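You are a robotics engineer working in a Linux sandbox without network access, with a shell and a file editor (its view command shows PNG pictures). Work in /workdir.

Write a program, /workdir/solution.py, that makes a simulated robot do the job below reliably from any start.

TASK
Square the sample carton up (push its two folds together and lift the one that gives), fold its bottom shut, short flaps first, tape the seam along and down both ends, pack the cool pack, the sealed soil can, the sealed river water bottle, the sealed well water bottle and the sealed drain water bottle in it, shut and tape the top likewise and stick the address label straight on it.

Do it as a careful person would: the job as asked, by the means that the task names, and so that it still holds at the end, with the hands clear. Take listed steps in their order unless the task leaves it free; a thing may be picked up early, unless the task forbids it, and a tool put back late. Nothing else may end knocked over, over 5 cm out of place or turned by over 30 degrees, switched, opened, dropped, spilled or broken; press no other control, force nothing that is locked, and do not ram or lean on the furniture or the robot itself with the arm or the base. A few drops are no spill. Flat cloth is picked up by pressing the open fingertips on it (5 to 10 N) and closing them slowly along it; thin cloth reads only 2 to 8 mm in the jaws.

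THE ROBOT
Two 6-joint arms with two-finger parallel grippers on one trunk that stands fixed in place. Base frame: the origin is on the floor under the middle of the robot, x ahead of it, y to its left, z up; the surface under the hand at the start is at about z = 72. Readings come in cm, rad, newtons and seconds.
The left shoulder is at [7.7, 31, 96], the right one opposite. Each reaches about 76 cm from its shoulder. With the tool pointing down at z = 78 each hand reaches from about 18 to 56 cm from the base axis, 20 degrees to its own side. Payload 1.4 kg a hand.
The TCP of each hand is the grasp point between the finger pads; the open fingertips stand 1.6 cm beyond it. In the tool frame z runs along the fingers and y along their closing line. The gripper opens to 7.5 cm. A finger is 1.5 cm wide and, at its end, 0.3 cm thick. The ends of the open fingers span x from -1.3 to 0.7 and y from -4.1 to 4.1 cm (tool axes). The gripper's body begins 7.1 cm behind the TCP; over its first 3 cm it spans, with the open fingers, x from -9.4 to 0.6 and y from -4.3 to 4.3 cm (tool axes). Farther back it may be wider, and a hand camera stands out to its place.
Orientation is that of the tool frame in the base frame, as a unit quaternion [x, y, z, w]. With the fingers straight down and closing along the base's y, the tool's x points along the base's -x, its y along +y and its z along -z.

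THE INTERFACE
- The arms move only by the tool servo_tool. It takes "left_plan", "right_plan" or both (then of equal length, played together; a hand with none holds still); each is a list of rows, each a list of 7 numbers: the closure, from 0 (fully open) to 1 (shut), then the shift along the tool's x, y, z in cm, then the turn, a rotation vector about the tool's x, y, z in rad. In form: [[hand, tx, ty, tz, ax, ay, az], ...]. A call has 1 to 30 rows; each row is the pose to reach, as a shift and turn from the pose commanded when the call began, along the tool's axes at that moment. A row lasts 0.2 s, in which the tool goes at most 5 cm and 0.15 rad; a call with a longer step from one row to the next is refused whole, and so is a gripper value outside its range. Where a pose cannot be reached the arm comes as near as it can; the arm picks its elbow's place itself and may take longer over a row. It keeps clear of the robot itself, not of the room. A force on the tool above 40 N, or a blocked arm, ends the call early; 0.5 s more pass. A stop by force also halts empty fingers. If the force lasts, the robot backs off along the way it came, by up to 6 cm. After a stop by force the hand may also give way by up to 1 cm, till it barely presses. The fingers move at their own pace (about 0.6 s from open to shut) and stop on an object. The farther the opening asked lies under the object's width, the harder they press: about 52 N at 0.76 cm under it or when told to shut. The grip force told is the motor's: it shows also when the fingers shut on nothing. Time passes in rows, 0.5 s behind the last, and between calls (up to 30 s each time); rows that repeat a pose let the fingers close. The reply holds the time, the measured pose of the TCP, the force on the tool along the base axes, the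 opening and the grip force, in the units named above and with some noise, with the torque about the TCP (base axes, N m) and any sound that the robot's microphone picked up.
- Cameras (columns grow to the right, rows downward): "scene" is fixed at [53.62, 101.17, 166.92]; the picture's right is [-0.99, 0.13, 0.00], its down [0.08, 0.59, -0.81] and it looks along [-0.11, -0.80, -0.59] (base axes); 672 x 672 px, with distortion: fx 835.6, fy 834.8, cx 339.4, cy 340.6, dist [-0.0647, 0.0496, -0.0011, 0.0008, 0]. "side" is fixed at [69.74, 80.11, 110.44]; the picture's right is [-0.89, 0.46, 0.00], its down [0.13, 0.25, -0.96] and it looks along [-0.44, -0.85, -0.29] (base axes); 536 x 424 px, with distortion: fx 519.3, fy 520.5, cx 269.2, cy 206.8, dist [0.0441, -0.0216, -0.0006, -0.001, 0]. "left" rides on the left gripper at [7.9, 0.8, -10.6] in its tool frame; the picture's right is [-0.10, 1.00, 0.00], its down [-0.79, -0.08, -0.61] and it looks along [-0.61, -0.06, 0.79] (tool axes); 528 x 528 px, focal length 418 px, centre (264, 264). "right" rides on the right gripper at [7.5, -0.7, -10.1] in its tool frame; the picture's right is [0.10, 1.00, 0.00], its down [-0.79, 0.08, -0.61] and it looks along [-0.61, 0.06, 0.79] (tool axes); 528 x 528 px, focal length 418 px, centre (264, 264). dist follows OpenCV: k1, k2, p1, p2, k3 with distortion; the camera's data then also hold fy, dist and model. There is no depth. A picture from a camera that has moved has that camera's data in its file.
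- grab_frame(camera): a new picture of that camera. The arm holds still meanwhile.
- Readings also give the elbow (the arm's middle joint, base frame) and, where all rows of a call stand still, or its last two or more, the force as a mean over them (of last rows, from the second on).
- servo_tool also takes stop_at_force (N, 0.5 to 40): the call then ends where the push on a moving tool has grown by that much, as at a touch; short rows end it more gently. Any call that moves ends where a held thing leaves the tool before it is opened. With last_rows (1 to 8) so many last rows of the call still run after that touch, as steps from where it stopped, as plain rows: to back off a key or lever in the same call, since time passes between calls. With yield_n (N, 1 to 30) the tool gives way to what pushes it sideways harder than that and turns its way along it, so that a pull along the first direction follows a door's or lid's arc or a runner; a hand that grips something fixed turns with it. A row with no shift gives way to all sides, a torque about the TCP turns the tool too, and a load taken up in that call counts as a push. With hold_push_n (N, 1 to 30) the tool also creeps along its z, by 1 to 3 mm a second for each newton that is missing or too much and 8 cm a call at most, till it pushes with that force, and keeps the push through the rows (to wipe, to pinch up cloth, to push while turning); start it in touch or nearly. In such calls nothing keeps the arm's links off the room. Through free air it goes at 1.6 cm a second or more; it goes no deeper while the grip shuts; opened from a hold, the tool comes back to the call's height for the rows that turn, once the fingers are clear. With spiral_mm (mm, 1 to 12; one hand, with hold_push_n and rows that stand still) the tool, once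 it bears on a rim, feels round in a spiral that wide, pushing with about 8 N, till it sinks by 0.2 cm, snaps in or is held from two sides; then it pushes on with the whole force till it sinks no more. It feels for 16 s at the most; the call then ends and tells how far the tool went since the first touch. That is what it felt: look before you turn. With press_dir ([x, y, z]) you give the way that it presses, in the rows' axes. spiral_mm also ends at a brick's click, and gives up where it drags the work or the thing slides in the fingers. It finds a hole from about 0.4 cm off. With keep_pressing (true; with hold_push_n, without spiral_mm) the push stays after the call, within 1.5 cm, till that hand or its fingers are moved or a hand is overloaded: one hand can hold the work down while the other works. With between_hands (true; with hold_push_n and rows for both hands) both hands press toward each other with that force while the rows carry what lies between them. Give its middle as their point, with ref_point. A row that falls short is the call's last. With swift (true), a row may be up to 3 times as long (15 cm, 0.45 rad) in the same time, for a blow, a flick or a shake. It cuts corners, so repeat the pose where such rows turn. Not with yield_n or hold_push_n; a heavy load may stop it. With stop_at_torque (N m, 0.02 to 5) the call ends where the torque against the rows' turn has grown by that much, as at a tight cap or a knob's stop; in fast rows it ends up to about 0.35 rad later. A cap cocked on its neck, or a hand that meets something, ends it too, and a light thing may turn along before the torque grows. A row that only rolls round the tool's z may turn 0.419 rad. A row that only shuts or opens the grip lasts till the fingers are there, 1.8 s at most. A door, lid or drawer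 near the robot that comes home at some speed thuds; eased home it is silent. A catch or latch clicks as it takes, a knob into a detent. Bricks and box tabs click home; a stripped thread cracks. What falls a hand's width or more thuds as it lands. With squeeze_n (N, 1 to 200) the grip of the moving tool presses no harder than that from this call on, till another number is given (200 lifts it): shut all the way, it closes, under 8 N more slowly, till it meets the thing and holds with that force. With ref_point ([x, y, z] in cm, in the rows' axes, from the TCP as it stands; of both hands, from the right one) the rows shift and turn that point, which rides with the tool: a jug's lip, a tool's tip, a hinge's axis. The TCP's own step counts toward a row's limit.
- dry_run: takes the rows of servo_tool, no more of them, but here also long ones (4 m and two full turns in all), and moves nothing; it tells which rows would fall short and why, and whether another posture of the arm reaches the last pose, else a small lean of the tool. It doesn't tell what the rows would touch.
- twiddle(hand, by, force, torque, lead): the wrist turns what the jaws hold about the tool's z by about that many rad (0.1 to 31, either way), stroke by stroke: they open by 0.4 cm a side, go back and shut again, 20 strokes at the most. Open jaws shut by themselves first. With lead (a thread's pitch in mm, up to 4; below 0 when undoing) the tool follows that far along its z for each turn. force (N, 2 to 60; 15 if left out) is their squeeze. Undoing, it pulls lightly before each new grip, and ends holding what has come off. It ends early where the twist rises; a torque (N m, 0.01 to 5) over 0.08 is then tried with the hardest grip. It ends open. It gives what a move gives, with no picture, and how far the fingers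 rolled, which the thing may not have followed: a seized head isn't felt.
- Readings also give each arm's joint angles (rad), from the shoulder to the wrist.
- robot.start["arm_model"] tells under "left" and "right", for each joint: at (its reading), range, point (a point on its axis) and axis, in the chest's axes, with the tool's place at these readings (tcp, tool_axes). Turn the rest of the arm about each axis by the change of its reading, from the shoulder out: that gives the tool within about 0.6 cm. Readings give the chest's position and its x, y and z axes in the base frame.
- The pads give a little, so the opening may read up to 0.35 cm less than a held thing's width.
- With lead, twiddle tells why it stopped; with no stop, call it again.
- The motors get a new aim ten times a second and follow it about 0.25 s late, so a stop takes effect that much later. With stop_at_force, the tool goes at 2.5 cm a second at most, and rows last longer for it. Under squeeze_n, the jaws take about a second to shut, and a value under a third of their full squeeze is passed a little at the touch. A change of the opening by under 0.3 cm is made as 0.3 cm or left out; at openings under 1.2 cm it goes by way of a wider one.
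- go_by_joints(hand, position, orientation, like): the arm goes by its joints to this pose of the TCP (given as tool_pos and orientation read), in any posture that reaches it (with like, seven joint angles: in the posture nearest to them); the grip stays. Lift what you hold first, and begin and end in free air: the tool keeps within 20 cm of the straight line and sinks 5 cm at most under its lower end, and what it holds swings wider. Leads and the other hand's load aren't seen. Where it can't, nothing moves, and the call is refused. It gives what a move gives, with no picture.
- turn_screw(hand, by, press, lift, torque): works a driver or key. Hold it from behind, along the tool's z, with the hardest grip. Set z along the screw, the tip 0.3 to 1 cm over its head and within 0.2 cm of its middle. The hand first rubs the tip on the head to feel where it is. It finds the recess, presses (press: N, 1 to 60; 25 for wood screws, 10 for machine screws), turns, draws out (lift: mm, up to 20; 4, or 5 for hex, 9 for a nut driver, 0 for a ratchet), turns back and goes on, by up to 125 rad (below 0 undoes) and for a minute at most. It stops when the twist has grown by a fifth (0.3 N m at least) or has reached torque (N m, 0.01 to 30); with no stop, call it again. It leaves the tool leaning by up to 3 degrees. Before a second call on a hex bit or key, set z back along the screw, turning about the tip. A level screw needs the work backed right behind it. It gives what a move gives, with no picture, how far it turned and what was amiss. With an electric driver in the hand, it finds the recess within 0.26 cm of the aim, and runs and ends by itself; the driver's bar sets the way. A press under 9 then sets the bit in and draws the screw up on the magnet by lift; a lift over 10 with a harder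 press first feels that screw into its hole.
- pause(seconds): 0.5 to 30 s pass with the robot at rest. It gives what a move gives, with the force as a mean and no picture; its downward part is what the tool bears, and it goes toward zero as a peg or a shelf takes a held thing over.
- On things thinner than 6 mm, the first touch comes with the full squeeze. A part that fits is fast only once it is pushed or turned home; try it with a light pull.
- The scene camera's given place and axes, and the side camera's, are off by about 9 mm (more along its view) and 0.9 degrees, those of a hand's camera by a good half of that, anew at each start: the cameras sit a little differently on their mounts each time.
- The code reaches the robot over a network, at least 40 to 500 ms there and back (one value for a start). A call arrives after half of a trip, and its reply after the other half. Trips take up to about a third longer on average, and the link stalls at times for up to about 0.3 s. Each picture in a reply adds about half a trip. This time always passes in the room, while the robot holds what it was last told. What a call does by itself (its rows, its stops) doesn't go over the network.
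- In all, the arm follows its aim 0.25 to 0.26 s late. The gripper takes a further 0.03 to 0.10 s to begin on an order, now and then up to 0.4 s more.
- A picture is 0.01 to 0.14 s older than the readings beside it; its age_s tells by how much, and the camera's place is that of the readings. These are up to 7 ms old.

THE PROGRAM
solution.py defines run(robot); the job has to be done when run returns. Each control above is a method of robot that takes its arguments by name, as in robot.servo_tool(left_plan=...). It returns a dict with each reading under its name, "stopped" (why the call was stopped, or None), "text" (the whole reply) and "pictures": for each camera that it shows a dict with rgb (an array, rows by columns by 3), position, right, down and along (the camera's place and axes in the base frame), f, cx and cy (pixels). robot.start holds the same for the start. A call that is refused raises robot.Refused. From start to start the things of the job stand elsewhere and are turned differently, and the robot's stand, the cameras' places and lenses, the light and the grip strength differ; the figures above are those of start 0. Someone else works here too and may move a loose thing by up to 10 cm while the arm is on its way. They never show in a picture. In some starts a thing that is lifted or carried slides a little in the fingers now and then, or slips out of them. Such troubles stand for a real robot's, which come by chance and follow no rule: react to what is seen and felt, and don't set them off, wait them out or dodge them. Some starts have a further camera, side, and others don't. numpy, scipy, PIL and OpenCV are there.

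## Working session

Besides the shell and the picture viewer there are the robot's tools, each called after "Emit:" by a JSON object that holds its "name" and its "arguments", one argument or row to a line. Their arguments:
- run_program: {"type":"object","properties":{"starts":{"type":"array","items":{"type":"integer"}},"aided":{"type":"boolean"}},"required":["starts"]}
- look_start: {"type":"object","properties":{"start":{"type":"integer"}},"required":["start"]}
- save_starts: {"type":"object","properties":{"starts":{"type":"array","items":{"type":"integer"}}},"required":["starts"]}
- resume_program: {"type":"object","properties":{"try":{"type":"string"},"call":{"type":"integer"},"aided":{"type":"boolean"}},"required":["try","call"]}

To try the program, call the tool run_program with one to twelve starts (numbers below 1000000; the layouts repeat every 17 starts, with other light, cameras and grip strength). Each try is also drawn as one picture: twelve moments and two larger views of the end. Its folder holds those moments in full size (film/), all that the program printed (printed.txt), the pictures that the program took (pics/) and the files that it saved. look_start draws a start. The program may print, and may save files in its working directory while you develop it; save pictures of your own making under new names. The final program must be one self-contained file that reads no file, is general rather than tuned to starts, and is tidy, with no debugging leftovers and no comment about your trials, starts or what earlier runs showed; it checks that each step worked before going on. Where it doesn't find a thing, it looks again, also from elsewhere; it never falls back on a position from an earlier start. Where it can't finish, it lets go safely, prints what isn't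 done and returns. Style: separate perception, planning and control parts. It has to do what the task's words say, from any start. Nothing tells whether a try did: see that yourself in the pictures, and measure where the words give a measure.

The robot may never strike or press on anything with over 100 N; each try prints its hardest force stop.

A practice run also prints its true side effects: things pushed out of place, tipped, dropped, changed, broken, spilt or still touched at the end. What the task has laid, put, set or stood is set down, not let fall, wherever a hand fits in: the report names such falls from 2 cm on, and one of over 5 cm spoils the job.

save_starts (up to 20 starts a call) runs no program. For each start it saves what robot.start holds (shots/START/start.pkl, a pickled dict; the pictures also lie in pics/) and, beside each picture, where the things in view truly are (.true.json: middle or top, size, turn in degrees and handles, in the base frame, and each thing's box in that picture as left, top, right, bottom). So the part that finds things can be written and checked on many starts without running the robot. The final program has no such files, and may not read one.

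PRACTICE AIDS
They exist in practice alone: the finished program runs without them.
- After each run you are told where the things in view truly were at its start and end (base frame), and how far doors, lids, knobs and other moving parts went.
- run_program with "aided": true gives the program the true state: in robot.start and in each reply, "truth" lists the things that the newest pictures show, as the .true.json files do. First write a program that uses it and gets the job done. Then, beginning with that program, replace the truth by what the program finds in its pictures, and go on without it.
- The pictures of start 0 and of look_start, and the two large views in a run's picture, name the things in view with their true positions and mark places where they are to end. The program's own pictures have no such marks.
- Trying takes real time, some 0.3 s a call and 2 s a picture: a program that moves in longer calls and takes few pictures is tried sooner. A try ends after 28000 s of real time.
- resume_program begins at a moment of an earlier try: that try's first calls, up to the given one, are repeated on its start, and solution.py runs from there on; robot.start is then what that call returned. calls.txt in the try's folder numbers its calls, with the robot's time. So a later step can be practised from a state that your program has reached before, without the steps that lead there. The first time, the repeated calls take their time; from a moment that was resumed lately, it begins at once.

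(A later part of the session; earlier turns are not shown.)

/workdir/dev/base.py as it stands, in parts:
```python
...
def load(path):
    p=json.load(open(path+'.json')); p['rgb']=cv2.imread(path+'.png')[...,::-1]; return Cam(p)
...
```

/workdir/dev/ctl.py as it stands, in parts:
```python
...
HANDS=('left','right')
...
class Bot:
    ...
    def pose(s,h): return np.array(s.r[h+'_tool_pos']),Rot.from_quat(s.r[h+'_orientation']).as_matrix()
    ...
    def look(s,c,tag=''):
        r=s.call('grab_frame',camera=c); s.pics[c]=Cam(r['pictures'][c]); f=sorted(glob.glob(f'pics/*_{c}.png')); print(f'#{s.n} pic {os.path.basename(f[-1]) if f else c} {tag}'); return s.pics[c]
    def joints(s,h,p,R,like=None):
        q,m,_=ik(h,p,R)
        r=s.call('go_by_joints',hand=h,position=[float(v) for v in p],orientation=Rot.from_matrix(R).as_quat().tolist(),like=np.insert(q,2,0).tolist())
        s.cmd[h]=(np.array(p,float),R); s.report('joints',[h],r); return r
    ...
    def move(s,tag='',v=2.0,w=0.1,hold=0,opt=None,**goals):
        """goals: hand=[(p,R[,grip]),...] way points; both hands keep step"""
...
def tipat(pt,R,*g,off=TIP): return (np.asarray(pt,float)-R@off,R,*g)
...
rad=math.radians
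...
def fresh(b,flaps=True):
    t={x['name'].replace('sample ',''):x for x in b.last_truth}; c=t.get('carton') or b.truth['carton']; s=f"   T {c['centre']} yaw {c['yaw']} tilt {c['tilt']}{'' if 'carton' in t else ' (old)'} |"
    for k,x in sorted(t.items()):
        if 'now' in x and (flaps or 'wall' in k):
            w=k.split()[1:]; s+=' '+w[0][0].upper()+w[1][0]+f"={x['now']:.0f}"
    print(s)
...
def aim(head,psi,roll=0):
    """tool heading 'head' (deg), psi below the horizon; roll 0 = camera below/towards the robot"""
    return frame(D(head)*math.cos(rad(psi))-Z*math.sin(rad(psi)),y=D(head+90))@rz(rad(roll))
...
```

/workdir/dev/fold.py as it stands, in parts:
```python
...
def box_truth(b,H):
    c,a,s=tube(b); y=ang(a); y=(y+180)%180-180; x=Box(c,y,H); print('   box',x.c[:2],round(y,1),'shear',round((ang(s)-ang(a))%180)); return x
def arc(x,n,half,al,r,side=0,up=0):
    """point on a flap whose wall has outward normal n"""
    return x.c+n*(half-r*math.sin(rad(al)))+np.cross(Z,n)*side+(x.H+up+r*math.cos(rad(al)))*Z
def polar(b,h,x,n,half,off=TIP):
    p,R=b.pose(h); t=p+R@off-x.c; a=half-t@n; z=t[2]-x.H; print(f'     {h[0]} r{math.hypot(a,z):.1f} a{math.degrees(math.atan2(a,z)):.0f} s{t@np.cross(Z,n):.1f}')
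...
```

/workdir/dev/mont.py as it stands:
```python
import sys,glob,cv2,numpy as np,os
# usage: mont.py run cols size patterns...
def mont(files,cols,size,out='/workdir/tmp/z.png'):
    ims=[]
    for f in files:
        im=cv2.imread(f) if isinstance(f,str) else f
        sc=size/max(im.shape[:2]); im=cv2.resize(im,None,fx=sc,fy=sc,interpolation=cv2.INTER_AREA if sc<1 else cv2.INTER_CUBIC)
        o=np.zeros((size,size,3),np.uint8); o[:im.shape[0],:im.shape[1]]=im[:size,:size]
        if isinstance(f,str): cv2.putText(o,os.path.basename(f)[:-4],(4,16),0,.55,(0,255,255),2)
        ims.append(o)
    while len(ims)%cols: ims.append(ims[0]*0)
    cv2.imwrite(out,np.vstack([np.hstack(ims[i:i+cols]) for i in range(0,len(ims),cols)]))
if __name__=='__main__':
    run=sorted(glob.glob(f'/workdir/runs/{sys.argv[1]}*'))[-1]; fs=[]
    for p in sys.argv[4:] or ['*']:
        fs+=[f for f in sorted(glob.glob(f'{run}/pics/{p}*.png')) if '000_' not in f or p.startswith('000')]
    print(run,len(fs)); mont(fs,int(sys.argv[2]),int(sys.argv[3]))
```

View /workdir/tmp/z.png

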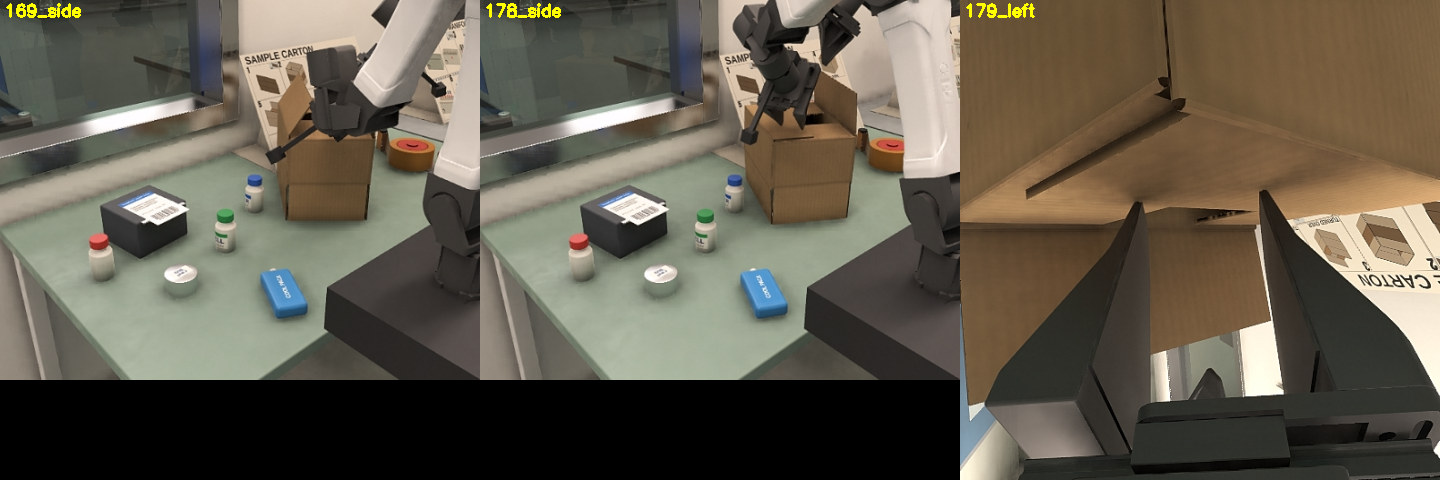

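```bash
cd /workdir
cat > tmp/fitk.py <<'E'
import sys; sys.path.insert(0,'/workdir/dev')
from ctl import *
def jac(h,q):
    p,R,_=fk(h,q); J=np.zeros((6,6))
    for i in range(6):
        d=np.zeros(6); d[i]=1e-5; p2,R2,_=fk(h,q+d); J[:3,i]=(p2-p)/1e-5/100; J[3:,i]=Rot.from_matrix(R2@R.T).as_rotvec()/1e-5
    return J
X=[];Y=[]
for f in glob.glob('/workdir/runs/0[23]*/state/*.pkl'):
    cmd,grip,mem,r,t=pickle.load(open(f,'rb'))
    if r.get('stopped') or any('reach' in k for k in r): continue
    for h in HANDS:
        q=np.delete(r[h+'_joint angles'],2); qc,m,_=ik(h,*cmd[h])
        if m<0.02: continue
        F=np.array(r.get(h+'_mean force',r[h+'_force'])); M=np.array(r[h+'_moment'])
        X.append(qc-q); Y.append(-jac(h,q).T@np.r_[F,M])
X=np.array(X);Y=np.array(Y); print(len(X))
for i in range(6):
    k=X[:,i]@Y[:,i]/(X[:,i]@X[:,i]); print(i,'K',round(k,1),'res',np.round((Y[:,i]-k*X[:,i]).std(),3),'sd tau',Y[:,i].std().round(2),'median |dq|',np.median(abs(X[:,i])).round(4))
E
python3 tmp/fitk.py
```

```text
499
0 K 73.7 res 0.423 sd tau 1.39 median |dq| 0.0071
1 K 56.4 res 0.998 sd tau 1.64 median |dq| 0.0151
2 K 38.6 res 0.84 sd tau 1.23 median |dq| 0.012
3 K 8.2 res 0.476 sd tau 0.61 median |dq| 0.0177
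4 K 9.1 res 0.178 sd tau 0.55 median |dq| 0.0181
5 K 8.4 res 0.093 sd tau 0.23 median |dq| 0.0106
```

```bash
cd /workdir
cat >> dev/ctl.py <<'E'
KJ=np.array([80,80,80,10,10,10.])
def jac(h,q):
    p,R,_=fk(h,q); J=np.zeros((6,6))
    for i in range(6):
        d=np.zeros(6); d[i]=1e-5; p2,R2,_=fk(h,q+d); J[:3,i]=(p2-p)/1e-3; J[3:,i]=Rot.from_matrix(R2@R.T).as_rotvec()/1e-5
    return J
def loaded(h,pose,F,at=TIP,M=0):
    """command that holds the tool at pose while it exerts F at tool point 'at'"""
    q=ik(h,pose[0],pose[1])[0]; F=np.asarray(F,float); W=np.r_[F,np.cross(pose[1]@at/100,F)+M]
    p,R,_=fk(h,q+jac(h,q).T@W/KJ); return (p,R,*pose[2:])
E
echo "033 116" > dev/resume.txt; cat > dev/exp.py <<'E'
from fold import *
def main(b):
    x=box_truth(b,18.1); u,v=x.u,x.v; U=x.yaw; H=x.H
    def N(n,al): return -n*math.cos(rad(al))-Z*math.sin(rad(al))
    def P(al,r=6.3,up=0,a=1): return tipat(arc(x,-v,8,al,r,a,up),aim(U+128,np.interp(al,[0,90],[35,60])),1)
    def L(al,up=0,r=5.5,g=0,roll=0): return tipat(arc(x,v,8,al,r,5,up+.2),rv(-u*rad(roll))@aim(U,55),1-g/7.5,off=TIP+[0,g/2,0])
    b.move(right=(b.cmd['right'][0]+6*u,None)); b.joints('right',*P(-25,up=6,a=2)[:2]); b.move(right=P(-25),hold=1)
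    b.move(left=[(b.cmd['left'][0]+7*Z,aim(U,40),1),L(5,4),L(15)],hold=1)
    b.move(left=[loaded('left',L(al),f*N(v,al+10)) for al,f in ((33,0),(45,4),(60,6),(75,7),(90,8))],v=.6,hold=1); fresh(b); polar(b,'left',x,v,8)
    b.move(left=loaded('left',L(90),-16*Z),v=.6,hold=1); fresh(b); polar(b,'left',x,v,8)
    x=box_truth(b,18.1)
    for al,f in ((0,1),(15,5),(30,6.5),(45,6.5),(60,6.5),(75,6.5),(90,8)):
        b.move(right=loaded('right',P(al),f*N(-v,al)),v=.6,hold=1); fresh(b); polar(b,'right',x,-v,8)
    b.look('side')
    b.move(left=[loaded('left',L(90),-6*Z),loaded('left',L(90,r=5.8,g=4.2,roll=-6),-5*Z),loaded('left',L(90,r=5.8,g=4.2),-15*Z)],v=.4,hold=2); fresh(b)
    b.move(right=[P(90,a=1),P(80,up=8,a=6)],v=1,hold=1); fresh(b); b.look('side'); b.look('left')
    b.mem['box']=(x.c,x.yaw)
E
python3 dev/dry.py | grep -v '^   '
```

```text
resumed 033 116 t 198.1 198.1
  WARN #117 {'rik': 0.8}
  WARN #131 {'pair': -2.2}
  WARN #132 {'pair': 0.3}
dry done
```

```bash
cd /workdir; sed -i 's/def P(al,r=6.3,up=0,a=1)/def P(al,r=6.3,up=0,a=3)/; s/arc(x,v,8,al,r,5,up+.2)/arc(x,v,8,al,r,6,up+.2)/; s/P(90,a=1)/P(90)/' dev/exp.py; python3 dev/dry.py | grep -v '^   '
```

```text
resumed 033 116 t 198.1 198.1
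  WARN #117 {'rik': 0.8}
  WARN #131 {'pair': 0.4}
dry done
```

Emit:
{"name": "resume_program", "arguments": {
  "try": "033_start7",
  "call": 116,
  "aided": true
}}

```text
start 7: the program ran to its end; ended at 240 s after 19 calls; force stops 0; side effects: pk carton back is still touched; pk carton back bottom is still touched; picture: runs/035_start7/film.png
truly, at the start (base frame, cm): sample carton middle [36.3, 14.1, 72.2], turned -70.0 degrees; cool pack middle [31.0, 35.9, 73.2], turned -28.0 degrees; sample carton inside top [32.1, 12.6, 80.3], turned -70.0 degrees; sealed soil can middle [43.6, 46.7, 73.6], turned -84.0 degrees; sealed river water bottle middle [56.0, 19.3, 75.8], turned 133.0 degrees; sealed well water bottle middle [48.2, 33.5, 75.8], turned 167.0 degrees; sealed drain water bottle middle [55.4, 54.7, 75.8], turned 44.0 degrees; address label middle [58.8, 42.0, 79.5], turned -82.0 degrees; red tape gun middle [44.2, -27.6, 74.9], turned 10.0 degrees; sample carton right bottom flap middle [34.6, -7.2, 72.5], turned to -0.0 degrees (shut 90.0, open 0.0); sample carton back bottom flap middle [33.1, -4.0, 73.1], turned to 0.0 degrees (shut 90.0, open 0.0); sample carton right wall middle [42.9, -4.3, 72.5], turned to 2.0 degrees (shut 90.0, open 0.0); sample carton back wall middle [41.7, -1.0, 73.1], turned to 178.0 degrees (shut 90.0, open 0.0)
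truly, at the end (base frame, cm): sample carton middle [47.0, -8.2, 85.1], turned 21.0 degrees; cool pack middle [31.0, 35.9, 73.2], turned -28.0 degrees; sealed soil can middle [43.6, 46.7, 73.6], turned -84.0 degrees; sealed river water bottle middle [56.0, 19.3, 75.8], turned 133.0 degrees; sealed well water bottle middle [48.2, 33.5, 75.8], turned 167.0 degrees; sealed drain water bottle middle [55.4, 54.7, 75.8], turned 44.0 degrees; address label middle [58.8, 42.0, 79.5], turned -82.0 degrees; sample carton back wall middle [41.0, 7.0, 85.1], turned to 89.4 degrees (shut 90.0, open 0.0); sample carton front bottom flap middle [46.7, -7.5, 94.2], turned to 11.4 degrees (shut 90.0, open 0.0); sample carton back bottom flap middle [41.8, 4.7, 93.5], turned to 37.1 degrees (shut 90.0, open 0.0); sample carton left bottom flap middle [36.9, -3.3, 90.1], turned to 86.7 degrees (shut 90.0, open 0.0); sample carton left wall middle [33.1, -4.8, 85.1], turned to 90.6 degrees (shut 90.0, open 0.0); sample carton back top flap middle [40.9, 7.1, 76.0], turned to -1.6 degrees (shut 90.0, open 0.0); sample carton left top flap middle [33.0, -4.8, 76.4], turned to -1.1 degrees (shut 90.0, open 0.0); sample carton right bottom flap middle [51.1, 2.1, 90.2], turned to 85.0 degrees (shut 90.0, open 0.0); sample carton right wall middle [54.9, 3.6, 85.1], turned to 90.6 degrees (shut 90.0, open 0.0)
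truly, parts that move: sample carton right bottom flap turns from 90 (shut) to 0 (open) degrees: -0 at the start, -0 to 85 on the way, 85 at the end; sample carton back bottom flap turns from 90 (shut) to 0 (open) degrees: 0 at the start, 0 to 47.5 on the way, 37.1 at the end; sample carton right wall turns from 90 (shut) to 0 (open) degrees: 2 at the start, 2 to 92.1 on the way, 90.6 at the end; sample carton back wall turns from 90 (shut) to 0 (open) degrees: 178 at the start, 87.9 to 178 on the way, 89.4 at the end; sample carton left bottom flap turns from 90 (shut) to 0 (open) degrees: 88.7 at the start, 86.5 to 88.7 on the way, 86.7 at the end; sample carton left wall turns from 90 (shut) to 0 (open) degrees: 92.1 at the start, 90.6 to 92.1 on the way, 90.6 at the end; sample carton front bottom flap turns from 90 (shut) to 0 (open) degrees: -1.4 at the start, -1.4 to 24.4 on the way, 11.4 at the end; sample carton left top flap turns from 90 (shut) to 0 (open) degrees: -1.1 at the start, -1.1 to -1.1 on the way, -1.1 at the end
```

```bash
cd /workdir; dev/lg | grep -v pic; python3 dev/mont.py 0 3 480 16 17 18
```

```text
/workdir/runs/035_start7
resumed 033 116 t 198.1 198.1
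   box [42.8  -2.15] -69.9 shear 92
#117  R p40.6,-3.2,101.9 d-0.0,0.1,-0.8 a1 F4,2,1 g0.0 
#118 joints R p32.9,-8.7,102.8 d0.1,0.1,-0.0 a1 F2,-0,2 g0.0 
#119  R p33.1,-9.6,97.2 d-0.0,0.1,0.4 a0 F0,1,1 g0.0 
#120  L p46.6,6.4,96.1 d0.0,-0.1,-0.9 a1 F3,-0,-0 g0.0 
#121  L p44.3,6.4,91.5 d2.8,-0.7,2.9 a8 F2,1,8 g0.0 
   T [32.9, -7.4, 85.1] yaw -62.0 tilt 90 | Bb=34 Bt=-2 Bw=88 Fb=3 Lb=88 Lt=-1 Lw=92 Rb=82 Rw=92
     l r3.5 a89 s6.7
#122  L p44.1,6.5,91.3 d5.9,-2.4,5.7 a17 F1,3,14 g0.0 
   T [32.9, -7.4, 85.1] yaw -62.0 tilt 90 | Bb=33 Bt=-2 Bw=88 Fb=3 Lb=88 Lt=-1 Lw=92 Rb=82 Rw=92
     l r3.8 a93 s6.9
   box [40.05 -3.4 ] -62.1 shear 91
#123  R p33.2,-9.9,97.4 d-0.2,0.1,-0.4 a1 F0,1,-0 g0.0 
   T [32.9, -7.4, 85.1] yaw -62.0 tilt 90 | Bb=33 Bt=-2 Bw=88 Fb=3 Lb=88 Lt=-1 Lw=92 Rb=82 Rw=92
     r r6.3 a3 s3.0
#124  R p35.4,-9.8,97.5 d-1.1,-0.5,-1.0 a3 F-2,-3,-0 g0.0 
   T [41.6, -12.3, 86.3] yaw -23.0 tilt 94 | Bb=35 Bt=0 Bw=88 Fb=7 Lb=88 Lt=-1 Lw=92 Rb=83
     r r6.7 a21 s3.7
#125  R p37.6,-10.4,96.1 d-0.4,-1.5,-1.1 a4 F-3,-5,-0 g0.0 
   T [44.0, -11.7, 86.0] yaw -15.0 tilt 93 | Bb=35 Bt=0 Bw=88 Fb=8 Ft=1 Lb=88 Lt=-1 Lw=92 Rb=83
     r r6.4 a41 s5.2
#126  R p38.1,-10.7,94.2 d-0.3,-2.0,-1.0 a5 F-2,-7,-0 g0.0 
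   T [45.7, -11.1, 85.7] yaw -9.0 tilt 92 | Bb=35 Bt=1 Bw=88 Fb=8 Ft=1 Lb=88 Lt=-1 Lw=92 Rb=84
     r r5.3 a58 s5.8
#127  R p38.7,-10.8,93.3 d0.2,-2.2,0.1 a4 F-3,-7,2 g0.0 
   T [46.3, -10.7, 85.2] yaw -7.0 tilt 90 | Bb=34 Bt=4 Bw=89 Fb=11 Ft=1 Lb=88 Lt=-1 Lw=91 Rb=83
     r r5.2 a70 s6.1
#128  R p38.8,-10.6,92.6 d0.6,-2.0,1.4 a4 F-3,-9,8 g0.0 
   T [46.4, -10.4, 85.1] yaw -7.0 tilt 90 | Bb=34 Bt=6 Bw=89 Fb=15 Ft=-0 Lb=87 Lt=-1 Lw=91 Rb=84
     r r5.1 a78 s5.9
#129  R p38.5,-10.8,90.9 d1.6,-1.7,2.2 a5 F-3,-9,9 g0.0 
   T [46.4, -10.2, 85.1] yaw -6.0 tilt 90 | Bb=35 Bt=7 Bw=89 Fb=22 Ft=-1 Lb=86 Lt=-1 Lw=91 Rb=85
     r r4.6 a99 s6.1
#131  L p35.8,8.8,88.2 d1.6,2.4,1.3 a7 F-1,10,7 g4.1 
#132  L p35.7,8.8,88.1 d2.1,1.7,1.9 a7 F-0,9,9 g4.1 
   T [46.3, -7.7, 85.1] yaw 17.0 tilt 90 | Bb=36 Bt=0 Bw=89 Fb=24 Ft=9 Lb=87 Lt=-1 Lw=91 Rb=85
#133  R p40.0,-10.3,99.7 d0.0,0.0,-0.9 a1 F0,0,-1 g0.0 
   T [47.0, -8.2, 85.1] yaw 21.0 tilt 90 | Bb=37 Bt=-2 Bw=89 Fb=11 Lb=87 Lt=-1 Lw=91 Rb=85 Rw=91
/workdir/runs/035_start7 3
```

View /workdir/tmp/z.png

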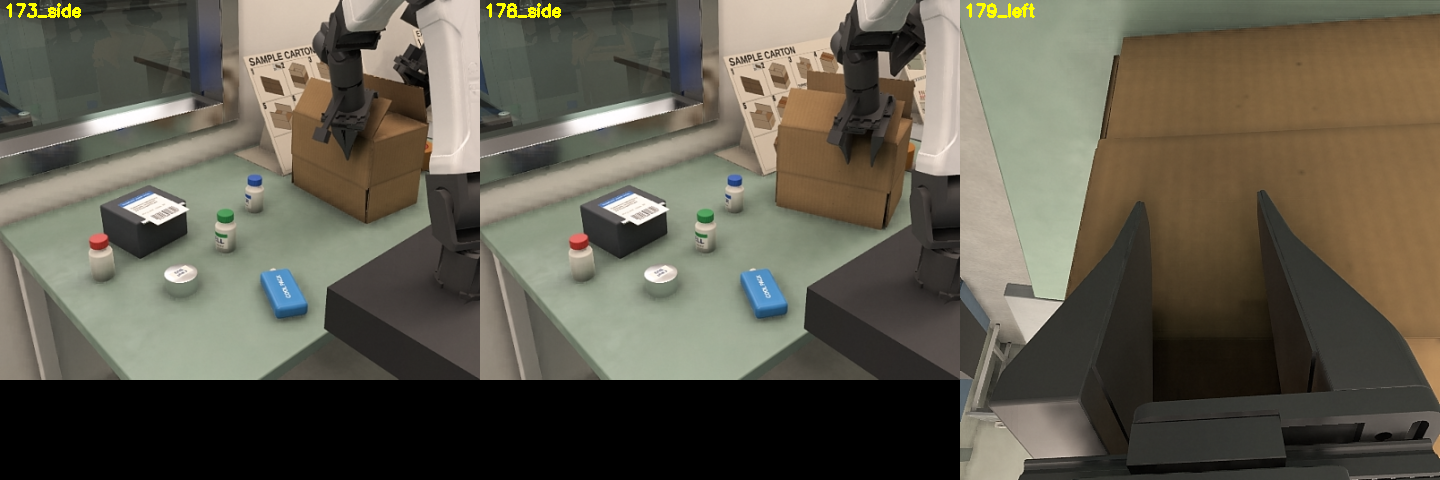

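```bash
cd /workdir; ls dev runs | head -80; cat solution.py
```

```text
dev:
__pycache__
base.py
col.py
ctl.py
dry.py
exp.py
fold.py
gun.py
kin.py
lg
mont.py
resume.txt

runs:
002_start9
003_start9
004_start7
005_start7
006_start7
007_start7
008_start7
009_start7
010_start7
011_start7
012_start7
013_start7
014_start7
015_start7
016_start7
017_start7
018_start7
019_start7
020_start7
021_start7
022_start7
023_start7
024_start7
025_start7
026_start7
027_start7
028_start7
029_start7
030_start7
031_start7
032_start7
033_start7
034_start7
035_start7
import sys; sys.path.insert(0,'/workdir/dev')
import shutil
def run(robot):
    shutil.copy('/workdir/dev/exp.py','exp_copy.py')
    out=sys.stdout; sys.stdout=open('log.txt','w',buffering=1)
    import ctl, exp
    b=ctl.Bot(robot)
    try: exp.main(b)
    except ctl.Short: b.look('scene'); print('ABORTED')
    except Exception: import traceback; print(traceback.format_exc()[-700:])
    finally: b.save(); sys.stdout=out
```

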